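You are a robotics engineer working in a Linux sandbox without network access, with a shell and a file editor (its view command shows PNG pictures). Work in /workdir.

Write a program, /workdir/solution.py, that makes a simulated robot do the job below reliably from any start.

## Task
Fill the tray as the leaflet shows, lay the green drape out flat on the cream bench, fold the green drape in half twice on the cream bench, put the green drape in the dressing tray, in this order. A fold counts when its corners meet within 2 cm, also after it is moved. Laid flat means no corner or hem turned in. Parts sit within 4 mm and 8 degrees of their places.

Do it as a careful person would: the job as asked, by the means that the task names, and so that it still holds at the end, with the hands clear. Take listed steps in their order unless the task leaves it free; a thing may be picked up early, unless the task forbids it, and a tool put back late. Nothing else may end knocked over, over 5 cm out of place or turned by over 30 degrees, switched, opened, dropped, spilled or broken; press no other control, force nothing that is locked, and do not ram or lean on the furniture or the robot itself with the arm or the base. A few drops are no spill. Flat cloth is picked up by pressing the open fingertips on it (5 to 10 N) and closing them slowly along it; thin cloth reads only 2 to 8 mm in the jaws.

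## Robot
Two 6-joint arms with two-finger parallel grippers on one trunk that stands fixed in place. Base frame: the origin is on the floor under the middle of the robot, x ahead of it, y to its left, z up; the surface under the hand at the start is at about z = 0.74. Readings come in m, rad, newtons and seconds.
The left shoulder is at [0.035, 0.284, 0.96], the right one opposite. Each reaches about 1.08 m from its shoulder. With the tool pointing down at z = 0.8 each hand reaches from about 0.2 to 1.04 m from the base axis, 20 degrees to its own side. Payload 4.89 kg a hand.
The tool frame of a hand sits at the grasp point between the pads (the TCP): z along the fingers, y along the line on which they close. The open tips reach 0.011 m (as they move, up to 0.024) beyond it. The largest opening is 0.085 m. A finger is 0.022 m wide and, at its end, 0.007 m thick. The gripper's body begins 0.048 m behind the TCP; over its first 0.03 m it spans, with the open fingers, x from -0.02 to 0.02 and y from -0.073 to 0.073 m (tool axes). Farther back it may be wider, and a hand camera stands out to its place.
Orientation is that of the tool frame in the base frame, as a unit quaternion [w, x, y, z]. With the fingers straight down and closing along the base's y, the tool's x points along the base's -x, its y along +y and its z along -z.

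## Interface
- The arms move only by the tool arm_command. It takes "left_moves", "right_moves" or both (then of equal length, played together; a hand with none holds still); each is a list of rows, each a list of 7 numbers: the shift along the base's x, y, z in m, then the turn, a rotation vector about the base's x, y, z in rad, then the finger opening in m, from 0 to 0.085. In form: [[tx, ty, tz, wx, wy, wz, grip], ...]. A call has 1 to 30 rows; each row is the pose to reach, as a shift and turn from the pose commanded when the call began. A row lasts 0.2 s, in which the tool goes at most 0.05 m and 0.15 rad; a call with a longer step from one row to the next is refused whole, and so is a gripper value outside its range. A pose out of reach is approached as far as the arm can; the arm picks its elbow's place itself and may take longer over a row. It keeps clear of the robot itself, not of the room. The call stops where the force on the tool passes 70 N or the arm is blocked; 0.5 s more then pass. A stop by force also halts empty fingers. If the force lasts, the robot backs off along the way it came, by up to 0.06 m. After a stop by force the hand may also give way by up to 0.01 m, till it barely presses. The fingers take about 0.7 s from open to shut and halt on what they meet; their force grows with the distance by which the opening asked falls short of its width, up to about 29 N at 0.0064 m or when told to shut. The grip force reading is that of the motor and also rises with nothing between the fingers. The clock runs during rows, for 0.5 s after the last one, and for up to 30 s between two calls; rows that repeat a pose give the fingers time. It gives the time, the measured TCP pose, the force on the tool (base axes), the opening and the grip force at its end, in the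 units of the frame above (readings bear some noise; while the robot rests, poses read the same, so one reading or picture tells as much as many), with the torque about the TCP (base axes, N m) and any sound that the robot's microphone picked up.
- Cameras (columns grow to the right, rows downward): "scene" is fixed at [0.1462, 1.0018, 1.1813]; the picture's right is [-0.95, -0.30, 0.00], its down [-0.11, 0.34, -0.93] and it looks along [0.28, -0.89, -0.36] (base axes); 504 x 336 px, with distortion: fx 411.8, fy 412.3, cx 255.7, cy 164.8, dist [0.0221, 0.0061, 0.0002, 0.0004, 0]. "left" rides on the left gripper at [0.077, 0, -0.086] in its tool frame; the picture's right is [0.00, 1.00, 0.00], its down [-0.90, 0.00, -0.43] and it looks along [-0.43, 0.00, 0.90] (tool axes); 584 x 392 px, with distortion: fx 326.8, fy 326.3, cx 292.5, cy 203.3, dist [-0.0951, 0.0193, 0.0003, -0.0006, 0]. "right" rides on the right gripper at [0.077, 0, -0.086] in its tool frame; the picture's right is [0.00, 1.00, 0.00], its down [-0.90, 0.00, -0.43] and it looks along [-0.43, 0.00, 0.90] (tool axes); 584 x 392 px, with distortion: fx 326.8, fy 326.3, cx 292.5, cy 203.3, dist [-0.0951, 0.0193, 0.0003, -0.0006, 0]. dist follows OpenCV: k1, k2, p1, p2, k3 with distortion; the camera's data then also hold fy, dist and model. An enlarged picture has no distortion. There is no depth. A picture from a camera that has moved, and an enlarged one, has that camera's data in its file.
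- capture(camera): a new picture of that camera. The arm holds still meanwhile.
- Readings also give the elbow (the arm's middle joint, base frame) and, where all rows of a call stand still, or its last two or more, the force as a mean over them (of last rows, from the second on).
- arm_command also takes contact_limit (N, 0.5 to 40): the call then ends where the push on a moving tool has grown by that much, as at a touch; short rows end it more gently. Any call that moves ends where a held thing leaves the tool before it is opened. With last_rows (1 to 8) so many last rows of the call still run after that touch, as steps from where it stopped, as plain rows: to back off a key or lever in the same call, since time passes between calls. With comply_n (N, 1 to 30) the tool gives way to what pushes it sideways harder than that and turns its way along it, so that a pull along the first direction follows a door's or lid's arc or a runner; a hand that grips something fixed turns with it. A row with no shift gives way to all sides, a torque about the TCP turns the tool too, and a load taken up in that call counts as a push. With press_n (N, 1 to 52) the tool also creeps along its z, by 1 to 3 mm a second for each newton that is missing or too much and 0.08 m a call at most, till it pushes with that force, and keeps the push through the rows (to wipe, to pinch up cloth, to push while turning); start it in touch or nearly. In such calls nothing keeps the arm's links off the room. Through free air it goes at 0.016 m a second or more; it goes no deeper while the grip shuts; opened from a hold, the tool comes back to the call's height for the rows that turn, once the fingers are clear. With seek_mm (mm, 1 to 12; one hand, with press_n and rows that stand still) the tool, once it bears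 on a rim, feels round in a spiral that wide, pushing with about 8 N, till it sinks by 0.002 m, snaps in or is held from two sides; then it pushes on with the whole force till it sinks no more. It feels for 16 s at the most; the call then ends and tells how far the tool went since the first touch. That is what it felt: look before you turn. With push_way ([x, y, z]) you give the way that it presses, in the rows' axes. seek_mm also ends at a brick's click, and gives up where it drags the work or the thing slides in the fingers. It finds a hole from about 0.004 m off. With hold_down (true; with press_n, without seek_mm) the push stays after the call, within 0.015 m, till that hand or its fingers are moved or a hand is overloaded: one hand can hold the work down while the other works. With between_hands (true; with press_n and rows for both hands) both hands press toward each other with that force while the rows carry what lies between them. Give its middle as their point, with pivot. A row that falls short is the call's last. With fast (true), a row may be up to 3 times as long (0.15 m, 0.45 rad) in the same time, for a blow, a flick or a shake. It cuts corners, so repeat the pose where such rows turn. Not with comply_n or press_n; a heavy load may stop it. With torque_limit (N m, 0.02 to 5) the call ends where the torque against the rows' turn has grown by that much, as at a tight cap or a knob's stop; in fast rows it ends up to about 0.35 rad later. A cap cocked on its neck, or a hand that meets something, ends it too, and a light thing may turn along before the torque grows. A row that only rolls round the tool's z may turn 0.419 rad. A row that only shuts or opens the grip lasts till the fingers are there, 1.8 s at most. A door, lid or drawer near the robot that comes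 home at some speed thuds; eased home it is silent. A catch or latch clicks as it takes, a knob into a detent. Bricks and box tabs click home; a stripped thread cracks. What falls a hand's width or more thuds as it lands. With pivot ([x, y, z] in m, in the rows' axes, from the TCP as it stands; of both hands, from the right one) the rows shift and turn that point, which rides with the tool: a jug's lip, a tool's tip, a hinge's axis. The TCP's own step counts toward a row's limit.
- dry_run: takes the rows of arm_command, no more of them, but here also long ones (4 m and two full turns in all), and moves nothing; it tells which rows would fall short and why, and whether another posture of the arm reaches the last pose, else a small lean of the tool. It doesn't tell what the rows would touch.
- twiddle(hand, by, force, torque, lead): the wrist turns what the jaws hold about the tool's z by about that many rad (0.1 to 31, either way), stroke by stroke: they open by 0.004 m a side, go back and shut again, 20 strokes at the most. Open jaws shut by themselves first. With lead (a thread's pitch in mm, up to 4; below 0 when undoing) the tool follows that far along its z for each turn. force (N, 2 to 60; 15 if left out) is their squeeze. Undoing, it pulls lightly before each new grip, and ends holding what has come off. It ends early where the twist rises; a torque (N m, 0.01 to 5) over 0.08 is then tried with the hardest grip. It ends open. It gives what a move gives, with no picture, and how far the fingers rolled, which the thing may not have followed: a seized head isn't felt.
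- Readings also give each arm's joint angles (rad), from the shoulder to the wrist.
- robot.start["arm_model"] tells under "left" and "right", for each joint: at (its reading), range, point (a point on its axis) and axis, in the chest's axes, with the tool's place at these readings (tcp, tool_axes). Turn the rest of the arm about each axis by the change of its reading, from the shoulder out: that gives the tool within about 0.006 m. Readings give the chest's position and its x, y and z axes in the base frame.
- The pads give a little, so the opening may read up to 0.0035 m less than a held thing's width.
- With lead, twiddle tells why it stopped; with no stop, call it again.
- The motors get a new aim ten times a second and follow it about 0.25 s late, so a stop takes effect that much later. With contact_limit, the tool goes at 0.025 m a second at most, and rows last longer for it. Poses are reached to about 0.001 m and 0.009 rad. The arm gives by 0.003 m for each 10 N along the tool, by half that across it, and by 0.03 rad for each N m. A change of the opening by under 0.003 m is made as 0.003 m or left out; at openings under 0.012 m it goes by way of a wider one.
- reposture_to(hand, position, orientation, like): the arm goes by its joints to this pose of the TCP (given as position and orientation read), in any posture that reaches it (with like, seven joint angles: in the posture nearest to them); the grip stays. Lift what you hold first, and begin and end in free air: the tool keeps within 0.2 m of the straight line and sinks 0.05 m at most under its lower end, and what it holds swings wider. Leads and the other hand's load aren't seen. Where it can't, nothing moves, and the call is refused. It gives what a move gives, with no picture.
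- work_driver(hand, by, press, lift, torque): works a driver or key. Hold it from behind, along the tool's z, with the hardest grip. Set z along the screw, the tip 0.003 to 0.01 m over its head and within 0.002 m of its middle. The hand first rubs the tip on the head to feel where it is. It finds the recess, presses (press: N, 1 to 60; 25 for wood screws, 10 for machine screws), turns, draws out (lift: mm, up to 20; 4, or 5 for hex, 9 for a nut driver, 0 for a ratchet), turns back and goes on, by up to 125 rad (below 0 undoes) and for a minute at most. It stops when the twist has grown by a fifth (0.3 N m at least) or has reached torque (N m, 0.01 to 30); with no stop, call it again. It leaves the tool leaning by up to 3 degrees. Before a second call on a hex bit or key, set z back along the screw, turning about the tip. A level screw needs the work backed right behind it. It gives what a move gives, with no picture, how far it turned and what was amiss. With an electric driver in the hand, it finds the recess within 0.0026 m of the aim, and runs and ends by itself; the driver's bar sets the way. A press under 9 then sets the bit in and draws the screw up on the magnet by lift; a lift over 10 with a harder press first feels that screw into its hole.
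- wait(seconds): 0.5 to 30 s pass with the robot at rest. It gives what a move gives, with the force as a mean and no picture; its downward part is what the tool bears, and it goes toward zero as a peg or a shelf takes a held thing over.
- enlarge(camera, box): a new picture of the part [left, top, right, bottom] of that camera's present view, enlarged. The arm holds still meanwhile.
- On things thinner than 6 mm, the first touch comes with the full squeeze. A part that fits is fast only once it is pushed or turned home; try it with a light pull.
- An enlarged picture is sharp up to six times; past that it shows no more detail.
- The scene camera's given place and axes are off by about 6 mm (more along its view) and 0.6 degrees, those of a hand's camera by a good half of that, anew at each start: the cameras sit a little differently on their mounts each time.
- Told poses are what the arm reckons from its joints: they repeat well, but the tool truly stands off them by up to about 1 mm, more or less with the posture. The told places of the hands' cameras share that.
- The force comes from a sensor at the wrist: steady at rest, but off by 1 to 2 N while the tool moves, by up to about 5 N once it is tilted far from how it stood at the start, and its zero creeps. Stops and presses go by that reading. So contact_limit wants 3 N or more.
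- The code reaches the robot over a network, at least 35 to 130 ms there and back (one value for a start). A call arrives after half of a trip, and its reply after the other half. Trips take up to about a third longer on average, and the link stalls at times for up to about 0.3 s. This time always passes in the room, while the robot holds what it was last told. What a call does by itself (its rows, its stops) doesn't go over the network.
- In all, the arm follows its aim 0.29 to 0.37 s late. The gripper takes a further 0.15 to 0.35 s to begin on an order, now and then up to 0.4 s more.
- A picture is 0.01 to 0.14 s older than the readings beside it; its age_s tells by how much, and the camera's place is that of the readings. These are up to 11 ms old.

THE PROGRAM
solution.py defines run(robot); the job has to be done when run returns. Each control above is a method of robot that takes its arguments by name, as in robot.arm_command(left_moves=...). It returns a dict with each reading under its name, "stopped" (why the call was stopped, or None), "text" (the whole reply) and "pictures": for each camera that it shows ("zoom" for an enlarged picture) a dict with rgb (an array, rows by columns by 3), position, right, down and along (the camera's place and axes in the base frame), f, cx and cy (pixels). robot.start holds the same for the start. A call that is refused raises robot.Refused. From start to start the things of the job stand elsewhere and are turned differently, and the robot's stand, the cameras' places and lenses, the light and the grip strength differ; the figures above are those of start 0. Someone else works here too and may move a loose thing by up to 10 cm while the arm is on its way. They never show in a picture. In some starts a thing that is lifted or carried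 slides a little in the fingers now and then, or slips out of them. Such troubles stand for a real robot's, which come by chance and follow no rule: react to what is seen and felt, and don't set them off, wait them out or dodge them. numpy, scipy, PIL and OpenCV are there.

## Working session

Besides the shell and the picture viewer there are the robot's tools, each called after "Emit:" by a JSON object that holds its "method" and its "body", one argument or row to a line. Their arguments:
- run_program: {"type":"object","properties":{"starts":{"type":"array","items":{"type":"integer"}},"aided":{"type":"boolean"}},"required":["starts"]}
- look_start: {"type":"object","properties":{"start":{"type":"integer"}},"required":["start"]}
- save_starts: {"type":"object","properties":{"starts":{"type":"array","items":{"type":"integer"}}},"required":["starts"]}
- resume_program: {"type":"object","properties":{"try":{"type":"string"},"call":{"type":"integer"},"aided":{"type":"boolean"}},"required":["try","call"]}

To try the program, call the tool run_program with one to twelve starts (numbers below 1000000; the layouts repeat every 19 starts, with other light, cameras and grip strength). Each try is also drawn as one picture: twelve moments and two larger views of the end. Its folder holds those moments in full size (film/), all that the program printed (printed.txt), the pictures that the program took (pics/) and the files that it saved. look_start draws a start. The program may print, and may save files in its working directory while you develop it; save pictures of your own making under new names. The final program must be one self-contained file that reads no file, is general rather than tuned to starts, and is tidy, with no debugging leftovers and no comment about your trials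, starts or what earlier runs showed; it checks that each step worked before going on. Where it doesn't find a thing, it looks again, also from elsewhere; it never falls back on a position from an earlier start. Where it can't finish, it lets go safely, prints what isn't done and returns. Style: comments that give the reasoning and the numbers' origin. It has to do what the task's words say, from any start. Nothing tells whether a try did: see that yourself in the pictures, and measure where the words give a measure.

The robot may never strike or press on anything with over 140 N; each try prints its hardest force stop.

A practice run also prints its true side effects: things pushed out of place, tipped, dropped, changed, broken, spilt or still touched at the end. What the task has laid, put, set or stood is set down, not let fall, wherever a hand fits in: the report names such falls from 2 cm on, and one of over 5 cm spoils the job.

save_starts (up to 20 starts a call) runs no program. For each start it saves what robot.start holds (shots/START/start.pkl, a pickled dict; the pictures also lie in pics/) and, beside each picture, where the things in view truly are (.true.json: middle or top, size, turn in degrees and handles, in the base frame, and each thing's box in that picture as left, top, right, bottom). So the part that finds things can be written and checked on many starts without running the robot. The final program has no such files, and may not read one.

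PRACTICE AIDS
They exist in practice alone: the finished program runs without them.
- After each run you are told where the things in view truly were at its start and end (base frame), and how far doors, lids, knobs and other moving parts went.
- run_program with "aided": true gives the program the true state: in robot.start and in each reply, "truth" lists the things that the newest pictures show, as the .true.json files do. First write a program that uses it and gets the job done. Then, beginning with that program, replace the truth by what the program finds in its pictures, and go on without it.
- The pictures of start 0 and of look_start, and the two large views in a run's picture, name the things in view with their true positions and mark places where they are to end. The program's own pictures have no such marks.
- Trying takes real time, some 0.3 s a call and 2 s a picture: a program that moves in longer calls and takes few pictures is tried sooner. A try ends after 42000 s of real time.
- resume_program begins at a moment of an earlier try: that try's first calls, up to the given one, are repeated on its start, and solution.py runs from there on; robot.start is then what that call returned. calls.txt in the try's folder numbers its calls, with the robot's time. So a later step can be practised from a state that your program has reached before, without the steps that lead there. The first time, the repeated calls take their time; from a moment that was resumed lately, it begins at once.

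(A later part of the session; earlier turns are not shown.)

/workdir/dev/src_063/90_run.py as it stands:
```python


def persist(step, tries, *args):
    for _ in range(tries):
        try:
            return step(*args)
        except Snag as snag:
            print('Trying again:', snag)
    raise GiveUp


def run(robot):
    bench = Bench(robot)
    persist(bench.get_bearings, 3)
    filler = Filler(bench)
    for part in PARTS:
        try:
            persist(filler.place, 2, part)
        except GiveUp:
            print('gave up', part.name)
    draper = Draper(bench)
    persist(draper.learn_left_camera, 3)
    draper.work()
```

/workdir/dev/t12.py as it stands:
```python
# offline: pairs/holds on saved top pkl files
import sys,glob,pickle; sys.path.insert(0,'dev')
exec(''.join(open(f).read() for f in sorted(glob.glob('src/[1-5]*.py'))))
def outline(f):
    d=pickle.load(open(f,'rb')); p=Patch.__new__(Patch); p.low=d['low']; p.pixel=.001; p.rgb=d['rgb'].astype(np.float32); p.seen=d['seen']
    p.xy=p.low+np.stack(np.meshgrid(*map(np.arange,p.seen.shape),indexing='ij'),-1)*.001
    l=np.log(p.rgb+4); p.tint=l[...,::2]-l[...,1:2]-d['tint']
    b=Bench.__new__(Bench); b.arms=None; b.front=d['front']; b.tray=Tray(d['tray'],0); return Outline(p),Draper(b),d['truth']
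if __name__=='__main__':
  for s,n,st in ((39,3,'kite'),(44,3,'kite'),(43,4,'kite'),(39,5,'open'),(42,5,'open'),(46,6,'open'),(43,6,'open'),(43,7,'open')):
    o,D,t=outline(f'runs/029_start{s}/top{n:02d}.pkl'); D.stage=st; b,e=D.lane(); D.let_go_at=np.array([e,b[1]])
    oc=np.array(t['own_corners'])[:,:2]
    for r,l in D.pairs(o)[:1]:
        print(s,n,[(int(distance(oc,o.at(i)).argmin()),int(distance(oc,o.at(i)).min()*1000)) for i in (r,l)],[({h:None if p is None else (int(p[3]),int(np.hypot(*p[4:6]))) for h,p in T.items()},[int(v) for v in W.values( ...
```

```bash
cd /workdir; cat src/40_outline.py src/90_run.py; cat dev/probe.py dev/track.py dev/batchB.py dev/x_slip.py dev/xs.sh
```

```text
# ---------------------------------------------------------------- seeing the drape

SIDE = 0.39                 # the drape is a square of this side
CLOTH = BENCH + 0.002

# `ahead` and `behind` are the straight edges that leave a corner anticlockwise and clockwise,
# as vectors; `blunt` is how far the cloth falls short of the point where they would meet.
Corner = namedtuple('Corner', 'index xy angle blunt ahead behind')


def is_green(patch):
    return (patch.tint[..., 0] < -0.23) & (patch.tint[..., 1] < 0.3) & patch.seen


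def fit_line(points):
    middle = points.mean(0)
    return middle, np.linalg.svd(points - middle, full_matrices=False)[2][0]


def crossing(a, b):
    along = np.linalg.lstsq(np.array([a[1], -b[1]]).T, b[0] - a[0], rcond=None)[0]
    return a[0] + along[0] * a[1]


class Outline:
    """The drape's border as seen from above, anticlockwise, with a point every 2 mm."""

    STEP = 0.002

    def __init__(self, patch):
        mask = cv2.morphologyEx(is_green(patch).astype(np.uint8), cv2.MORPH_OPEN, np.ones((3, 3)))
        blobs = patch.outlines(mask)
        self.area = cv2.contourArea(blobs[0].astype(np.float32)) if blobs else 0
        if self.area < 0.008:
            raise Snag('the drape is not to be seen')
        self.patch = patch
        raw = gaussian_filter1d(blobs[0], 1.5, axis=0, mode='wrap')
        raw = np.vstack([raw, raw[:1]])
        length = np.r_[0, np.cumsum(distance(raw[1:], raw[:-1]))]
        steps = np.arange(0, length[-1], self.STEP)
        self.points = np.stack([np.interp(steps, length, raw[:, k]) for k in (0, 1)], -1)
        view = cv2.erode(patch.seen.astype(np.uint8), np.ones((7, 7)), borderValue=0)
        self.whole = bool(view[patch.index(blobs[0])].all())
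        moments = cv2.moments(self.points.astype(np.float32))
        self.middle = np.array([moments['m10'], moments['m01']]) / moments['m00']

    def at(self, i):
        return self.points[np.asarray(i) % len(self.points)]

    def straight(self, i, sense):
        """For how many points the border runs on straight from point i. Hems are a bit wavy."""
        for count in range(8, len(self.points) // 2):
            run = self.at(i + sense * np.arange(2, count + 1))
            off = off_segment(run, run[0], run[-1])
            if off.max() > 0.002 + 0.015 * count * self.STEP:
                tail = max(count - 16, 0)
                return 2 + tail + int(off[tail:].argmax()) if off.argmax() >= tail else count
        return len(self.points) // 2

    def corners(self):
        """All the places where the border turns by roughly a right angle."""
        index = np.arange(len(self.points))
        turn = wrapped(heading((self.at(index + 12) - self.points).T)
                       - heading((self.points - self.at(index - 12)).T))
        found = []
        for i in index[(turn > 55) & (turn == maximum_filter1d(turn, 21, mode='wrap'))]:
            counts = {sense: self.straight(i, sense) for sense in (1, -1)}
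            lines = [fit_line(self.at(i + sense * np.arange(3, np.clip(count, 10, 28))))
                     for sense, count in counts.items()]
            xy = crossing(*lines)
            if distance(xy, self.points[i]) < 0.02:
                angle = (heading(lines[1][0] - xy) - heading(lines[0][0] - xy)) % 360
                found.append(Corner(i, xy, angle, distance(self.points, xy).min(),
                                    *[self.at(i + s * count) - xy for s, count in counts.items()]))
        return found

    def nearest(self, xy):
        return int(distance(self.points, xy).argmin())

    def inward(self, i, reach=20):
        """The way into the cloth at point i; at a corner, its bisector."""
        return turned(unit(self.at(i + reach) - self.at(i - reach)), 90)

    def roughness(self, xy):
        """How much the shade varies around a place: little where the cloth lies smooth."""
        shade = np.log(self.patch.rgb[..., 1] + 4)[distance(self.patch.xy, xy) < 0.02]
        return shade.std()

    def box(self):
        """The corners of the four-sided figure that fits the border, from near right on."""
        rough = cv2.boxPoints(cv2.minAreaRect(self.points.astype(np.float32))).astype(float)
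        rough = np.array(sorted(rough, key=lambda xy: heading(xy - rough.mean(0))))
        lines = []
        for a, b in zip(rough, np.roll(rough, -1, 0)):
            near = self.points[off_segment(self.points, a + (b - a) * 0.2, b - (b - a) * 0.2) < 0.025]
            if len(near) < 10:
                return rough
            lines.append(fit_line(near))
        return np.array([crossing(lines[i - 1], lines[i]) for i in range(4)])

    def tips(self):
        """The cloth's own corners, in the same order. Hems bulge, so they differ from the box's."""
        box = self.box()
        return np.array([self.points[np.argmax(self.points @ (xy - box.mean(0)))] for xy in box])

    def middle_line(self, *corners):
        """From the middle between the first two of these corners to that between the other two."""
        a, b = self.tips()[list(corners)].reshape(2, 2, 2).mean(1)
        line = a, unit(b - a)
        return [crossing(line, fit_line(self.points[distance(self.points, self.at(self.nearest(xy))) < 0.03]))
                for xy in (a, b)]

    def shear(self):
        """How far the near side is shifted to the left of the far side."""
        near_right, far_right, far_left, near_left = self.tips()
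        across = unit(far_left + near_left - far_right - near_right)
        return (near_right + near_left - far_right - far_left) @ across / 2

    def sides(self):
        """The lengths of the right, far, left and near side."""
        box = self.box()
        return distance(box, np.roll(box, -1, 0))

    def flaw(self):
        """How far the border and its four-sided figure stray from each other, at the most."""
        box = self.box()
        stray = np.min([off_segment(self.points, box[i - 1], box[i]) for i in range(4)], 0)
        return max(stray.max(), *(distance(self.points, corner).min() for corner in box))

    def is_box(self, depth, width, flaw):
        """Whether it is a neat rectangle; depth (along x) and width are each (least, most)."""
        sides = self.sides()
        return (depth[0] < sides[::2].min() and sides[::2].max() < depth[1]
                and width[0] < sides[1::2].min() and sides[1::2].max() < width[1] and self.flaw() < flaw)


def is_square(corner):
    return abs(corner.angle - 90) < 22 and corner.blunt < 0.007


def bisector(corner):
    return unit(unit(corner.ahead) + unit(corner.behind))


def ranked(outline, corners):
    """True corners of the cloth first: they are square, sharp, straight-edged and smooth.

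    Of these, one that points to the near right is the easiest to take."""
    def doubt(c):
        shorter = min(np.linalg.norm(c.ahead), np.linalg.norm(c.behind), 0.06)
        return (abs(c.angle - 90) / 20 + c.blunt / 0.002 - shorter / 0.04
                + outline.roughness(c.xy + 0.03 * bisector(c)) / 0.1 - 1.5 * bisector(c) @ toward(45))
    return sorted(corners, key=doubt)


# ---------------------------------------------------------------- the job

def persist(tries, step, *args):
    """Whether the step worked within so many tries."""
    for _ in range(tries):
        try:
            step(*args)
            return True
        except Snag as snag:
            print('Trying again:', snag)
    return False


def run(robot):
    bench = Bench(robot)
    if not persist(4, bench.get_bearings):
        print('Nothing is done: the tray was not found.')
        return
    filler, draper = Filler(bench), Draper(bench)
    for part in PARTS:
        if not persist(8, filler.place, part):
            persist(2, filler.put_back)
    persist(3, draper.learn_left_camera)
    packed = draper.work()
    persist(2, draper.put_down)
    persist(2, filler.check)
    for hand in HANDS:
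        persist(2, bench.park, hand)
    undone = [f'the {part.name} is not in its place' for part in PARTS if part not in filler.placed]
    undone += [] if packed else ['the drape does not lie folded in the tray']
    print('Not done: ' + '; '.join(undone) if undone else 'The tray is filled and holds the folded drape.')


# ================= dev probe (not part of the final program)
import time as _time
_T0=_time.time(); _TR={}
def _truth(name): return [t for t in _TR.get('last',[]) if name in t['name']]
def _safe(f,*a,**k):
    try: f(*a,**k)
    except Exception as e: log('probe error',repr(e))
def _wrap(cls,name,after=None,before=None):
    f=getattr(cls,name)
    def g(self,*a,**k):
        if before: _safe(before,self,*a,**k)
        r=f(self,*a,**k)
        if after: _safe(after,self,r,*a,**k)
        return r
    setattr(cls,name,g)
class _Spy:
    def __init__(s,r): s._r=r; s.n=0; s.start=r.start; s.Refused=r.Refused; _TR['last']=r.start.get('truth',[]); _TR['spy']=s; s.t=0
    def __getattr__(s,k):
        f=getattr(s._r,k)
        def g(**a):
            o=f(**a); s.n+=1; s.t=o.get('time',s.t)
            if k=='capture' and 'truth' in o: _TR['last']=o['truth']
            if k=='arm_command' and o['stopped'] and 'as much as' not in o['stopped']: log('STOP',o['stopped'][:110],o['left_grip_width'],o['right_grip_width'])
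            if k=='arm_command' and 'out of reach' in o['text']: log('SHORT',[l[:230] for l in o['text'].split('\n') if 'out of reach' in l])
            if k=='arm_command' and 'press_n' in a: _TR.setdefault('press',[]).append([(h[0],round(o[h+'_ft_force'][2],1),round(o[h+'_position'][2]*1000-740,1),round(o[h+'_grip_width']*1000,1)) for h in HANDS if h+'_moves' in a])
            if k=='dry_run' and 'short' in o['text']: log('dry',o['text'][:130])
            return o
        return g
def log(*a):
    with open('log.txt','a') as f: _print('[%d %.0fs]'%(_TR['spy'].n,_TR['spy'].t),*a,file=f)
_print=print
def print(*a): log('>>',*a)
_run=run
def run(robot):
    try: _run(_Spy(robot))
    except Exception as e:
        import traceback; log(traceback.format_exc()); _print('CRASH',repr(e)[:100])
    finally: log('END t',_TR['spy'].t,'real',int(_time.time()-_T0))
mm=lambda v:np.round(np.array(v,float)*1000,1).tolist()
def _near(name,xy):
    T=_truth(name.split()[1 if 'pot' in name else 0]); return min(T,key=lambda t:distance(t['centre'][:2],xy)) if T else None
def _a(s,r): log('tray',s.tray.middle.round(4),round(s.tray.yaw,2),'front',round(s.front,3),'mount',np.degrees(s.eyes['right'].mount[:3]).round(2),mm(s.eyes['right'].mount[3:]))
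_wrap(Bench,'get_bearings',_a)
def _a(s,r,part,*a):
    p=np.array(s.arms.state['right_position']); t=_near(part.name,p[:2]); log('picked',part.name,'err',t and mm(p[:2]-t['centre'][:2]),s.arms.width('right'),'yaw',s.arms.aim['right'][3].round())
_wrap(Filler,'pick',_a)
_wrap(Filler,'lower',lambda s,r,z:log('lowered',mm(r)))
_fa=find_alike
def find_alike(*a):
    r=_fa(*a); _TR['alike']=r; return r
def _a(s,r,part):
    hole=s.bench.tray.at(part.hole); t=_near(part.name,hole)
    log('seated',part.name,r,[(round(float(m),2),int(1000*distance(xy,hole)),h) for m,xy,h in _TR['alike'][:3]],t and (mm(t['centre'][:2]-hole),t['centre'][2],t['tilt']))
_wrap(Filler,'is_seated',_a)
def _a(s,r,part,xy):
    t=_near(part.name,xy); log('inspect',part.name,mm(xy),r and (mm(r[0]),r[1]),[(round(float(m),2),int(1000*distance(q,xy)),h) for m,q,h in _TR['alike'][:3]],t and (mm(t['centre']),t['tilt']))
_wrap(Filler,'inspect',_a)
_wrap(Filler,'stand_up',lambda s,r,*a:log('stood up'))
def _dr():
    t=_truth('green drape'); return t[0] if t else None
def _pairs(c):
    c=np.array(c); D=sorted(distance(c[i],c[j]) for i in range(4) for j in range(i)); return [int(d*1000) for d in D]
def _a(s,o):
    d=_dr(); _TR['n']=_TR.get('n',0)+1; f=s.bench.front; y=s.bench.tray.middle[1]
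    im=o.patch.rgb[:,:,::-1].astype(np.uint8).copy()
    if s.stage in ('kite','open'):
        for pr in s.pairs(o)[:1]:
            for i,col in zip(pr,((0,255,255),(255,255,0))): cv2.circle(im,tuple(int(v) for v in o.patch.index(o.at(i))[::-1]),9,col,2)
    import pickle; pickle.dump(dict(rgb=o.patch.rgb.astype(np.uint8),seen=o.patch.seen,low=o.patch.low,tint=s.bench.eyes['left'].bench_tint,front=f,tray=s.bench.tray.middle,truth=d),open('top%02d.pkl'%_TR['n'],'wb'))
    im=cv2.resize(im[30:600,(0 if o.middle[1]<y+.2 else 390):][::-1,::-1][:,-730:],None,fx=.5,fy=.5,interpolation=cv2.INTER_AREA)
    y0=y-.25+(0 if o.middle[1]<y+.2 else .39)+.73
    if d:
        for k,c in enumerate(d['own_corners']):
            q=(int((y0-c[1])*500),int((f+.52-c[0])*500)); cv2.circle(im,q,1,(0,0,255),-1); cv2.putText(im,str(k),(q[0]+3,q[1]-3),0,0.4,(0,0,255))
    cv2.imwrite('top%02d_%d.png'%(_TR['n'],_TR['spy'].n),im)
    log('VIEW',_TR['n'],s.stage,'area %.2f'%(o.area/SIDE**2),'sides',[int(v*1000) for v in o.sides()],'flaw',int(o.flaw()*1000),'shear',round(o.shear()*1000,1),d and ('open',d['lies_open'],'dist',_pairs(d['own_corners'])))
_wrap(Draper,'view',_a)
_wrap(Draper,'learn_left_camera',lambda s,r:log('left mount',np.degrees(s.bench.eyes['left'].mount[:3]).round(2),mm(s.bench.eyes['left'].mount[3:])))
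def _b(s,hands,low=None):
    log('pinch',s.stage,{h:(mm(s.arms.width(h)),int(s.arms.aim[h][YAW]),s.arms.aim[h][TILT].round().tolist()) for h in hands}); log('   press',_TR.pop('press',None))
_wrap(Draper,'check_grip',None,_b)
_wrap(Bench,'__init__',lambda s,r,robot:_TR.update(aided='truth' in robot.start))

_wrap(Draper,'clearance',lambda s,r,f:log('clearance',mm(r),_dr() and mm(min(c[2] for c in _dr()['own_corners'])-BENCH)))
def _a(s,r,t,*a):
    if not r: log('  not possible',{h:(None if q is None else q[:6].round(2).tolist()) for h,q in t.items()})
_wrap(Draper,'possible',_a)



# ---- dev: follow the true corners through folds and packing; take close-ups
import pickle as _pk
def _corners(s,tag):
    if not _TR.get('aided'): return
    for h in HANDS:
        _TR['last']=[]; s.bench.eyes[h].look()
        if _dr(): break
    else:
        s.arms.robot.capture(camera='scene')
    d=_dr(); log('TRACK',tag,d and d['own_corners'],[mm(s.arms.width(h)) for h in HANDS],[at_tips(s.arms.aim[h])[:3].round(4).tolist() for h in HANDS])
def _mode(name):
    f=getattr(Draper,name)
    def g(s,*a,**k):
        _TR['mode']=name
        try: return f(s,*a,**k)
        finally: _TR['mode']=None
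    setattr(Draper,name,g)
for _n in ('fold_across','fold_along','pack'): _mode(_n)
_on=lambda:_TR.get('mode')
_wrap(Draper,'hang',lambda s,r,*a:_on() and _corners(s,_on()+' hung'))
def _closeups(s,o):
    if s.stage not in ('quartered','packed') or o.area>.3*SIDE**2 or globals().get('P',{}).get('noclose'): return
    eye=s.bench.eyes['right']; s.bench.park('left'); box=o.box(); out=[]; c=box[0]; z=BENCH+.008
    def zoom(pic,xy,half):
        u=pic.pixels(xy,z); k=half*pic.shot['f']/np.linalg.norm(np.append(xy,z)-pic.shot['position'])
        b=[max(0,int(u[0]-1.5*k)),max(0,int(u[1]-k)),min(584,int(u[0]+1.5*k)),min(392,int(u[1]+k))]
        return s.arms.robot.enlarge(camera='right',box=b)['pictures']['zoom']
    for name,xy,h,yaw,pitch in (('top',box.mean(0)-[.01,0],.29,0,-22),('diag',c-.09*toward(55),.15,55,10),('low',c-.15*toward(55),.16,55,3)):
        try: pic=eye.look_from(xy,BENCH+h,yaw,pitch)
        except Snag as e: log('closeup',e); continue
        out.append((name,pic.shot,zoom(pic,c+.015,.045)))
    s.bench.park('right')
    _pk.dump(dict(stage=s.stage,views=out,truth=_dr(),mount=eye.mount,tint=eye.bench_tint,box=box,tray=s.bench.tray.middle,front=s.bench.front),open('close%02d.pkl'%_TR['n'],'wb'))
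_wrap(Draper,'view',_closeups)


# ---- dev: fill only, with the fingers opening by themselves in mid-carry
_carry=Filler.carry; _dropped=set()
def _c(s,xy,yaw=0):
    part=s.held[0]; rng=_TR['rng']
    if part.name in _TR['victims'] and part.name not in _dropped:
        _dropped.add(part.name); a=s.arms; start=a.aim['right']
        z=TRAY_TOP+.02+part.grasp; t=rng.uniform(.1,.9); mid=start[:2]+(xy-start[:2])*t
        tops=[top for other,top in s.others if off_segment(other,start[:2],xy)<.07]; z=max(tops+[TRAY_TOP])+.02+part.grasp
        tilt=rng.choice([0,35,45])*toward(start[YAW])*-1
        a.go('right',changed(start,z=z),pose(mid,z,start[YAW],tilt)); a.grip(['right'],.075); a.grip(['right'],0.075); log('DROPPED',part.name,round(t,2),tilt.round())
        a.go('right',pose(mid,z+.06,start[YAW],grip=.075)); a.grip(['right'],0)
        raise Snag('the load slipped out of the fingers')
    return _carry(s,xy,yaw)
Filler.carry=_c

ROUNDS=26
def _a(s,r,robot):
    _TR['rng']=rng=np.random.default_rng(int(abs(robot.start['right_position'][0])*1e5))
    _TR['victims']=[PARTS[rng.choice([0,1,1,2,3])].name] if rng.random()<.7 else []
_wrap(Bench,'__init__',_a)


# ---- dev: fill only, with the fingers opening by themselves in mid-carry
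_carry=Filler.carry; _dropped=set()
def _c(s,xy,yaw=0):
    part=s.held[0]; rng=_TR['rng']
    if part.name in _TR['victims'] and part.name not in _dropped:
        _dropped.add(part.name); a=s.arms; start=a.aim['right']
        z=TRAY_TOP+.02+part.grasp; t=rng.uniform(.1,.9); mid=start[:2]+(xy-start[:2])*t
        tops=[top for other,top in s.others if off_segment(other,start[:2],xy)<.07]; z=max(tops+[TRAY_TOP])+.02+part.grasp
        tilt=rng.choice([0,35,45])*toward(start[YAW])*-1
        a.go('right',changed(start,z=z),pose(mid,z,start[YAW],tilt)); a.grip(['right'],.075); a.grip(['right'],0.075); log('DROPPED',part.name,round(t,2),tilt.round())
        a.go('right',pose(mid,z+.06,start[YAW],grip=.075)); a.grip(['right'],0)
        raise Snag('the load slipped out of the fingers')
    return _carry(s,xy,yaw)
Filler.carry=_c
def _run(robot):
    _TR['rng']=rng=np.random.default_rng(int(abs(robot.start['right_position'][0])*1e5))
    _TR['victims']=[PARTS[i].name for i in rng.choice(5,2,replace=False)]
    bench=Bench(robot); persist(4,bench.get_bearings); filler=Filler(bench)
    for part in PARTS:
        if not persist(5,filler.place,part): log('FAILED',part.name); persist(2,filler.put_back)
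    filler.check(); log('PLACED',len(filler.placed))
#!/bin/bash
cd /workdir; (cat src/*.py; echo "P=$1"; cat dev/probe.py ${2:-dev/x_steps.py}) > solution.py; python3 -c "import ast;ast.parse(open('solution.py').read())"
```

```bash
cd /workdir; ls runs | tail -40
```

```text
051_start125
051_start129
052_start89
053_start89
054_start89
055_start89
056_start89
057_start89
058_start89
059_start89
060_start89
061_start89
062_start89
063_start89
064_start130
064_start131
064_start132
064_start133
064_start134
064_start135
064_start136
064_start137
065_start138
065_start140
065_start141
065_start142
065_start144
065_start147
066_start148
066_start149
066_start150
066_start151
066_start152
066_start153
066_start154
066_start155
066_start156
066_start157
066_start158
066_start159
```

```bash
cd /workdir; ls runs/066*/close*.pkl runs/051*/close*.pkl runs/064*/close*.pkl 2>/dev/null; cat dev/close.py dev/t30.py dev/t29.py; nproc
```

```text
runs/051_start111/close11.pkl
runs/051_start111/close12.pkl
runs/051_start111/close29.pkl
runs/051_start112/close25.pkl
runs/051_start113/close09.pkl
runs/051_start113/close10.pkl
runs/051_start113/close25.pkl
runs/051_start113/close26.pkl
runs/051_start114/close12.pkl
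runs/051_start117/close13.pkl
runs/051_start117/close24.pkl
runs/051_start120/close08.pkl
runs/051_start120/close09.pkl
runs/051_start120/close10.pkl
runs/051_start120/close18.pkl
runs/051_start121/close07.pkl
runs/051_start123/close13.pkl
runs/051_start123/close20.pkl
runs/051_start123/close21.pkl
runs/066_start148/close08.pkl
runs/066_start148/close09.pkl
runs/066_start150/close10.pkl
runs/066_start150/close11.pkl
runs/066_start150/close12.pkl
runs/066_start151/close08.pkl
runs/066_start151/close09.pkl
runs/066_start152/close10.pkl
runs/066_start152/close11.pkl
runs/066_start154/close11.pkl
runs/066_start154/close12.pkl
runs/066_start154/close21.pkl
runs/066_start154/close22.pkl
runs/066_start155/close14.pkl
runs/066_start156/close10.pkl
runs/066_start156/close11.pkl
runs/066_start158/close09.pkl
runs/066_start158/close10.pkl
runs/066_start159/close17.pkl
runs/066_start159/close18.pkl
# close.py out glob... : montage of close-ups with the true corners marked
import sys,glob,pickle,numpy as np,cv2
def proj(shot,P,mount):
    from scipy.spatial.transform import Rotation as R
    ax=np.array([shot[k] for k in('right','down','along')],float); o=np.array(shot['position'])+mount[3:]@ax; ax=R.from_rotvec(mount[:3]).as_matrix()@ax
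    l=(np.array(P)-o)@ax.T; return np.stack([shot['f']*l[:,0]/l[:,2]+shot['cx'],shot.get('fy',shot['f'])*l[:,1]/l[:,2]+shot['cy']],-1)
if __name__=='__main__':
    which=sys.argv[1].split(','); rows=[]
    for f in sum([sorted(glob.glob(g)) for g in sys.argv[2:]],[]):
        D=pickle.load(open(f,'rb')); row=[]
        for name,full,z in D['views']:
            for w in which:
                if w.rstrip('F')!=name: continue
                s=full if w.endswith('F') else z
                im=s['rgb'][:,:,::-1].astype(float); im=np.clip(im*150/np.percentile(im[...,1],30),0,255).astype(np.uint8).copy()
                k=480/im.shape[1]; im=cv2.resize(im,(480,int(im.shape[0]*k)),interpolation=cv2.INTER_AREA); im=np.vstack([im,np.zeros((400,480,3),np.uint8)])[:322].copy()
                if D['truth']:
                    c=np.array(D['truth']['own_corners'])
                    for q,h in zip(proj(s,c,D['mount'])*k,c[:,2]): cv2.circle(im,tuple(int(v) for v in q),2,(0,0,255),-1)
                cv2.putText(im,f[5:8]+' '+f.split('start')[1].replace('/close',':')[:-4]+' '+D['stage'][:4],(3,14),0,.5,(255,0,255)); row.append(im)
        rows.append(np.hstack(row))
    n=max(1,3//len(which))
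    while len(rows)%n: rows.append(rows[0]*0)
    cv2.imwrite('out/a.png',np.vstack([np.hstack(rows[i:i+n]) for i in range(0,len(rows),n)]))
exec(open('dev/t12.py').read().split("if __name__")[0])
import re
f=lambda v:str(np.round(np.array(v)*1000).astype(int).tolist()).replace(' ','')
for r in sorted(glob.glob('runs/'+sys.argv[1])):
    L=open(r+'/log.txt').read(); parts=re.split(r'\] VIEW ',L)[1:]
    V={int(p.split()[0]):(p.split()[1],p) for p in parts}
    for n,(st,p) in V.items():
        if st=='halved' and V[n-1][0]!='halved' and V.get(n+1,'x')[0]=='quartered':
            o,D,t=outline(f'{r}/top{n:02d}.pkl'); c0=np.array(outline(f'{r}/top{n-1:02d}.pkl')[2]['own_corners']); c=np.array(t['own_corners'])
            idx=np.argsort(c0[:,1]); R=sorted(idx[:2],key=lambda i:c0[i,0]); Lf=sorted(idx[2:],key=lambda i:c0[i,0]); order=[R[1],R[0],Lf[0],Lf[1]]
            near,far=o.middle_line(0,3,1,2); c=c[order]
            m=re.search(r'TRACK fold_along hung (\[\[.*?\]\]) (\[.*?\]) (\[\[.*\]\])',p); h=np.array(eval(m[1]))[order]; tips=np.array(eval(m[3]))
            q=np.array(outline(f'{r}/top{n+1:02d}.pkl')[2]['own_corners'])[order]
            print(r[-3:],'aim-T',f(near[1]-(c[1,1]+c[2,1])/2),'aim-B',f(near[1]-(c[0,1]+c[3,1])/2),'inset T',f(near[0]+.024-(c[1,0]+c[2,0])/2),'len T',f(c[2,1]-c[1,1]),m[2],'hung',f(h-tips[1]),'quar x',f(q[:,0]-q[1,0]),'flat z',f(c0[order,2]-.74),order)
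exec(open('dev/t12.py').read().split("if __name__")[0])
import re
for r in sorted(glob.glob('runs/'+sys.argv[1])):
    L=open(r+'/log.txt').read()
    V={int(m[1]):m[2] for m in re.finditer(r'VIEW (\d+) (\w+)',L)}
    for n,st in V.items():
        if st=='halved' and V[n-1]!='halved':
            o,D,t=outline(f'{r}/top{n:02d}.pkl'); o0,_,t0=outline(f'{r}/top{n-1:02d}.pkl')
            c0=np.array(t0['own_corners']); c=np.array(t['own_corners'])
            idx=np.argsort(c0[:,1]); R=sorted(idx[:2],key=lambda i:c0[i,0]); Lf=sorted(idx[2:],key=lambda i:c0[i,0])
            f=lambda v:str(np.round(v*1000).astype(int).tolist()).replace(' ','')
            out=f"{r[-3:]} {n:2d} flat s{o0.shear()*1000:5.1f} | far-near: R {f(c[R[1]]-c[R[0]]):12s} L {f(c[Lf[1]]-c[Lf[0]]):12s} halved {f(o.sides())} f{o.flaw()*1000:.1f}"
            order=[R[1],R[0],Lf[0],Lf[1]]
            for k in (1,2,3):
                if V.get(n+k) in('quartered','packed'):
                    q=np.array(outline(f'{r}/top{n+k:02d}.pkl')[2]['own_corners'])[order]; q[:,:2]-=q[1,:2].copy(); q[:,2]-=.74
                    out+=f"\n          {V[n+k][:4]} Rf,Rn,Ln,Lf {f(q)} D{max(distance(a,b) for a in q for b in q)*1000:.0f}"
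                else: break
            print(out)
2
```

```bash
cd /workdir; python3 dev/rounds.py '066*' | cut -c1-220 | head -150
```

```text
148: >the load slipped out of the finger >the iodine vial is not to be seen >the iodine vial is not to be seen >the iodine vial is not to be seen >the iodine vial is not to be seen >the iodine vial is not to be seen >the
   6 open 0.98 [390,372,389,390] f9 s-2.3 d[377,385,391,395] p2.9,2.9
   7 halv 0.49 [193,382,191,393] f8 s-4.2 d[4,15] p6.8 p6.1 p6.1,4.7
   8 quar 0.25 [197,189,198,199] f7 s4.8 d[20] p8.6,4.0
   9 pack 0.26 [201,195,199,201] f9 s-1.4 d[23] >Not done: the iodine vial is not i END t 745.8 real 3976
149: >the load slipped out of the finger | 2h 0.24 p2.1 | 3k 0.46 p2.3,2.3 | 4o 0.61 p2.3,2.3
   5 open 0.99 [388,376,395,392] f9 s2.7 d[380,391,393,396] p2.3,2.3
   6 halv 0.50 [195,386,195,394] f6 s-0.1 d[5,7] p4.0 p4.0 >a move was refused: the controller | 7k 0.22 p3.6,5.3 >the fingers did not take the cloth | 8k 0.21 p12.0,7.6 >the fingers did not take the cloth | 9k 0.20 p2.1
   19 open 0.96 [391,372,377,391] f18 s-12.9 d[359,361,379,382] p6.7,2.3 | 20o 0.93 p2.3,2.3
   21 open 0.96 [387,356,394,397] f16 s-18.6 d[361,366,378,382] p2.7,2.7
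   22 open 0.96 [392,363,385,395] f18 s25.9 d[348,378,381,384] p2.7,3.2
   23 open 0.99 [388,378,394,390] f9 s-4.7 d[372,380,388,392] p2.3,2.3
   24 halv 0.50 [195,385,194,395] f9 s0.8 d[7,11] p3.6 p3.2 >the fingers did not take the cloth
   25 halv 0.46 [194,343,199,387] f22 s-0.7 d[7,12] p2.3 | 26k 0.44 p2.7,2.3 | 27o 0.37 p2.1 >Not done: the drape does not lie f END t 1442.6 real 8254
150: >the load slipped out of the finger | 2h 0.24 p1.6 >the fingers did not take the cloth | 3h 0.24 p5.1 | 4k 0.33 p0.0,2.3 >the fingers did not take the cloth | 5k 0.33 p2.3,2.7 | 6o 0.75 p3.1,3.1 | 7o 0.83 p2.3,2.7
   8 open 0.98 [392,371,386,392] f7 s3.5 d[381,390,391,396] p2.3,2.3
   9 halv 0.50 [197,385,189,393] f8 s-1.8 d[4,7] p4.3 p4.3 p4.3,4.7
   10 quar 0.25 [196,188,198,203] f9 s3.8 d[14] p4.7,3.5 >the fingers did not take the cloth
   11 quar 0.25 [190,185,198,205] f9 s0.3 d[14] p4.7,6.6
   12 pack 0.26 [200,193,196,202] f7 s0.9 d[16] >The tray is filled and holds the f END t 654.7 real 3939
151: >the load slipped out of the finger | 2h 0.29 p1.5 >the fingers did not take the cloth | 3h 0.29 p3.2 | 4k 0.39 p2.0,2.7 | 5o 0.71 p2.7,3.2
   6 open 0.98 [389,376,385,392] f7 s3.9 d[380,386,389,398] p3.5,2.7
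   7 halv 0.50 [197,386,195,397] f9 s-0.0 d[6,8] p3.5 p3.5 p3.5,4.0
   8 quar 0.25 [196,191,198,199] f3 s0.8 d[18] p8.5,4.0
   9 pack 0.27 [215,194,197,205] f17 s-1.9 d[23] p4.0 | 10k 0.33 p2.5,2.5 | 11o 0.33 p2.5 | 12k 0.48 p10.5,2.5 >the fingers did not take the cloth | 13k 0.47 p3.2,2.7 | 14o 0.61 p2.7,2.5 | 15o 0.90 p2.5,2.5
   16 open 0.98 [391,372,392,393] f7 s0.3 d[379,389,390,394] p3.2,2.7
   17 halv 0.48 [191,383,182,396] f14 s-3.2 d[9,11] p2.5 | 18k 0.31 p3.5,3.2 >the fingers did not take the cloth | 19k 0.29 p7.3,4.5 >the fingers did not take the cloth | 20k 0.29 p6.0,3.5 | 21o 0.30 p2.5 | 22k 0.41 p3.5
   25 open 0.96 [387,362,394,395] f20 s15.9 d[336,384,389,392] p4.0,5.3
   26 open 0.98 [388,372,390,392] f8 s-5.4 d[380,389,390,396] p2.7,2.7 >Not done: the drape does not lie f END t 1431.8 real 7930
152: | 2h 0.23 p0.0 >the fingers did not take the cloth | 3h 0.23 p1.7 >the load slipped out of the finger | 4h 0.21 p2.0 | 5k 0.49 p2.5,2.5 | 6o 0.82 p3.1,2.5
   7 open 0.97 [389,359,399,399] f20 s9.0 d[344,372,388,398] p2.5,2.5
   8 open 1.00 [396,379,389,394] f8 s-1.6 d[376,388,392,394] p2.5,2.5
   9 halv 0.51 [199,389,193,394] f8 s-3.6 d[7,7] p4.8 p4.5 p4.5,4.8
   10 quar 0.26 [198,192,201,202] f8 s5.7 d[12] p8.1,7.3
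   11 pack 0.26 [196,193,199,198] f4 s-0.2 d[13] >The tray is filled and holds the f END t 560.8 real 3325
153: >the load slipped out of the finger | 2h 0.29 p2.4 | 3k 0.34 p3.2,2.4 | 4o 0.47 p2.4,2.4
   5 open 0.98 [392,375,390,390] f9 s2.5 d[382,385,387,396] p2.4,3.2
   6 halv 0.50 [192,390,195,392] f10 s-4.3 d[10,11] p1.6 >the fingers did not take the cloth | 7h 0.50 p3.2 | 8k 0.28 p2.0,2.8 | 9o 0.28 p1.6 >the fingers did not take the cloth | 10h 0.28 p2.4 | 11k 0.34 p2.0,2.4 | 12o 
154: | 2h 0.23 p2.0 | 3k 0.42 p2.4,10.0 | 4o 0.62 p6.8,2.7 | 5o 0.93 p2.7,0.0 >the fingers did not take the cloth | 6o 0.92 p6.8,4.1
   7 open 0.94 [389,362,380,388] f27 s19.4 d[318,349,389,390] p2.7,2.4
   8 open 0.97 [385,375,391,388] f9 s7.6 d[383,389,390,394] p2.4,3.2
   9 open 0.97 [386,374,391,388] f7 s-1.4 d[384,389,391,395] p2.4,2.4
   10 halv 0.49 [194,382,189,389] f7 s-0.7 d[5,6] p3.6 p3.6 p3.6,4.4
   11 quar 0.25 [194,188,196,197] f6 s3.0 d[10] p8.3,12.8
   12 pack 0.27 [224,200,212,211] f31 s7.1 d[130] p2.0 | 13k 0.21 p2.0,4.4 | 14o 0.36 p2.4 | 15k 0.39 p2.4,3.6 | 16o 0.90 p2.7,2.4 | 17o 0.90 p2.7,2.7
   18 open 0.94 [384,363,382,385] f10 s9.2 d[375,377,393,394] p3.2,3.2
   19 open 0.96 [386,372,388,385] f7 s1.5 d[384,389,390,391] p2.7,2.4
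   20 halv 0.48 [192,380,188,388] f8 s-0.8 d[2,10] p3.6 p3.6 p3.6,4.4
   21 quar 0.25 [196,188,196,196] f6 s2.7 d[14] p7.1,7.7
   22 pack 0.26 [203,194,200,201] f5 s0.6 d[18] >The tray is filled and holds the f END t 1272.5 real 7428
155: >the load slipped out of the finger | 2h 0.23 p3.5 | 3k 0.38 p2.4,5.9 | 4o 0.70 p2.4,5.9
   5 open 0.96 [385,363,393,396] f16 s-10.7 d[328,386,391,398] p2.7,2.7 | 6o 0.88 p0.0,2.7 >the fingers did not take the cloth | 7o 0.86 p3.2,4.9 | 8o 0.89 p3.5,2.7 | 9o 0.90 p2.7,0.0 >the fingers did not take the cloth 
   11 open 0.98 [390,369,393,394] f15 s13.6 d[365,390,390,393] p2.4,2.7
   12 open 0.98 [388,373,390,392] f7 s-1.3 d[380,387,388,395] p2.7,2.7
   13 halv 0.50 [191,384,195,396] f8 s-1.0 d[7,14] p4.3 p4.3 p4.3,3.5
   14 quar 0.25 [202,190,197,195] f11 s0.1 d[22] p4.3 | 15k 0.32 p0.0,2.7 >the fingers did not take the cloth | 16k 0.32 p2.4,3.2 | 17o 0.40 p3.5,2.4 | 18o 0.76 p2.4,2.7
   19 open 0.99 [390,380,392,388] f8 s-1.4 d[386,389,389,391] p4.9,2.4
   20 halv 0.50 [194,385,193,395] f9 s-0.9 d[4,12] p2.4 | 21k 0.32 p4.1,10.0 >the fingers did not take the cloth | 22k 0.32 p2.7,11.1 >the arm was stopped: stopped in ro | 23o 0.45 p2.4,2.7 | 24o 0.39 p2.7 | 25k 0.27 p4.
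156: >the fingers missed the second gall >the load slipped out of the finger | 2h 0.26 p2.0 | 3k 0.49 p2.0,2.3 | 4o 0.47 p2.6,2.6
   5 open 0.99 [394,366,397,399] f21 s15.4 d[349,375,392,398] p2.3,2.6
   6 open 1.00 [393,378,395,396] f14 s-14.5 d[373,382,389,393] p2.3,2.3
   7 open 0.99 [390,368,397,397] f9 s5.8 d[372,385,390,395] p4.3,3.6
   8 open 1.01 [394,378,395,396] f7 s-0.8 d[381,390,391,397] p2.3,2.3
   9 halv 0.51 [197,391,193,395] f7 s-3.2 d[3,6] p4.0 p3.6 p3.6,4.3
   10 quar 0.26 [199,193,199,199] f5 s3.8 d[11] p7.9,6.9
   11 pack 0.26 [201,194,200,202] f6 s1.9 d[10] >The tray is filled and holds the f END t 746.9 real 4179
157: >the load slipped out of the finger | 2h 0.24 p1.9 | 3k 0.45 p1.9,2.4 | 4o 0.63 p2.4,1.9 | 5o 0.82 p2.4 | 6k 0.37 p3.6,2.9 >the fingers did not take the cloth | 7k 0.36 p4.3,3.2 >the fingers did not take the cloth |
   18 open 0.97 [392,370,377,392] f10 s-1.9 d[378,383,390,393] p2.9,0.0 >the fingers did not take the cloth
   19 open 0.96 [382,378,383,381] f8 s-4.8 d[375,385,390,390] p2.4,6.0
   20 halv 0.50 [190,387,195,399] f11 s-1.2 d[16,16] p2.4 | 21k 0.31 p4.0,2.9 >the fingers did not take the cloth | 22k 0.31 p8.4,6.7 >the fingers did not take the cloth | 23k 0.31 p4.3,2.4 | 24o 0.40 p2.4 | 25k 0.45 p2.
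158: >the load slipped out of the finger >the load slipped out of the finger | 2h 0.22 p2.4 | 3k 0.40 p2.0,3.3 | 4o 0.78 p8.8,2.9
   5 open 0.94 [388,346,388,394] f14 s17.0 d[359,364,390,398] p0.0,2.4 >the fingers did not take the cloth
   6 open 0.94 [371,362,388,392] f12 s4.7 d[364,376,376,393] p3.5,2.9
   7 open 0.96 [389,368,385,389] f6 s-3.2 d[382,386,391,396] p2.9,2.9
   8 halv 0.49 [193,382,190,390] f7 s-2.8 d[4,6] p4.0 p4.0 p4.0,4.0
   9 quar 0.25 [195,186,197,194] f4 s4.2 d[13] p11.2,6.4
   10 pack 0.26 [199,194,201,198] f3 s2.8 d[9] >The tray is filled and holds the f END t 667.5 real 3809
159: | 2h 0.25 p2.4 | 3k 0.48 p2.9,2.4 | 4o 0.68 p6.0,2.4 >the load slipped out of the finger | 5h 0.17 p4.3 | 6k 0.24 p2.4,4.0 | 7o 0.29 p7.9 | 8k 0.28 p1.6,3.6 >the fingers did not take the cloth | 9k 0.29 p4.0,2.9 >th
   13 open 0.97 [384,374,391,390] f13 s1.5 d[378,382,386,393] p2.4,2.4
   14 open 0.97 [383,374,390,390] f11 s10.7 d[376,385,388,393] p2.4,2.4
   15 open 0.97 [384,369,391,389] f9 s-1.6 d[380,383,390,390] p3.2,2.9
   16 halv 0.49 [197,387,187,388] f9 s3.1 d[2,20] p4.3 p4.0 p4.0,5.3
   17 quar 0.24 [190,190,194,194] f8 s2.5 d[98] p12.0,7.2
   18 pack 0.26 [202,195,198,200] f5 s0.1 d[23] >Not done: the first gallipot is no END t 982.9 real 5918
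```

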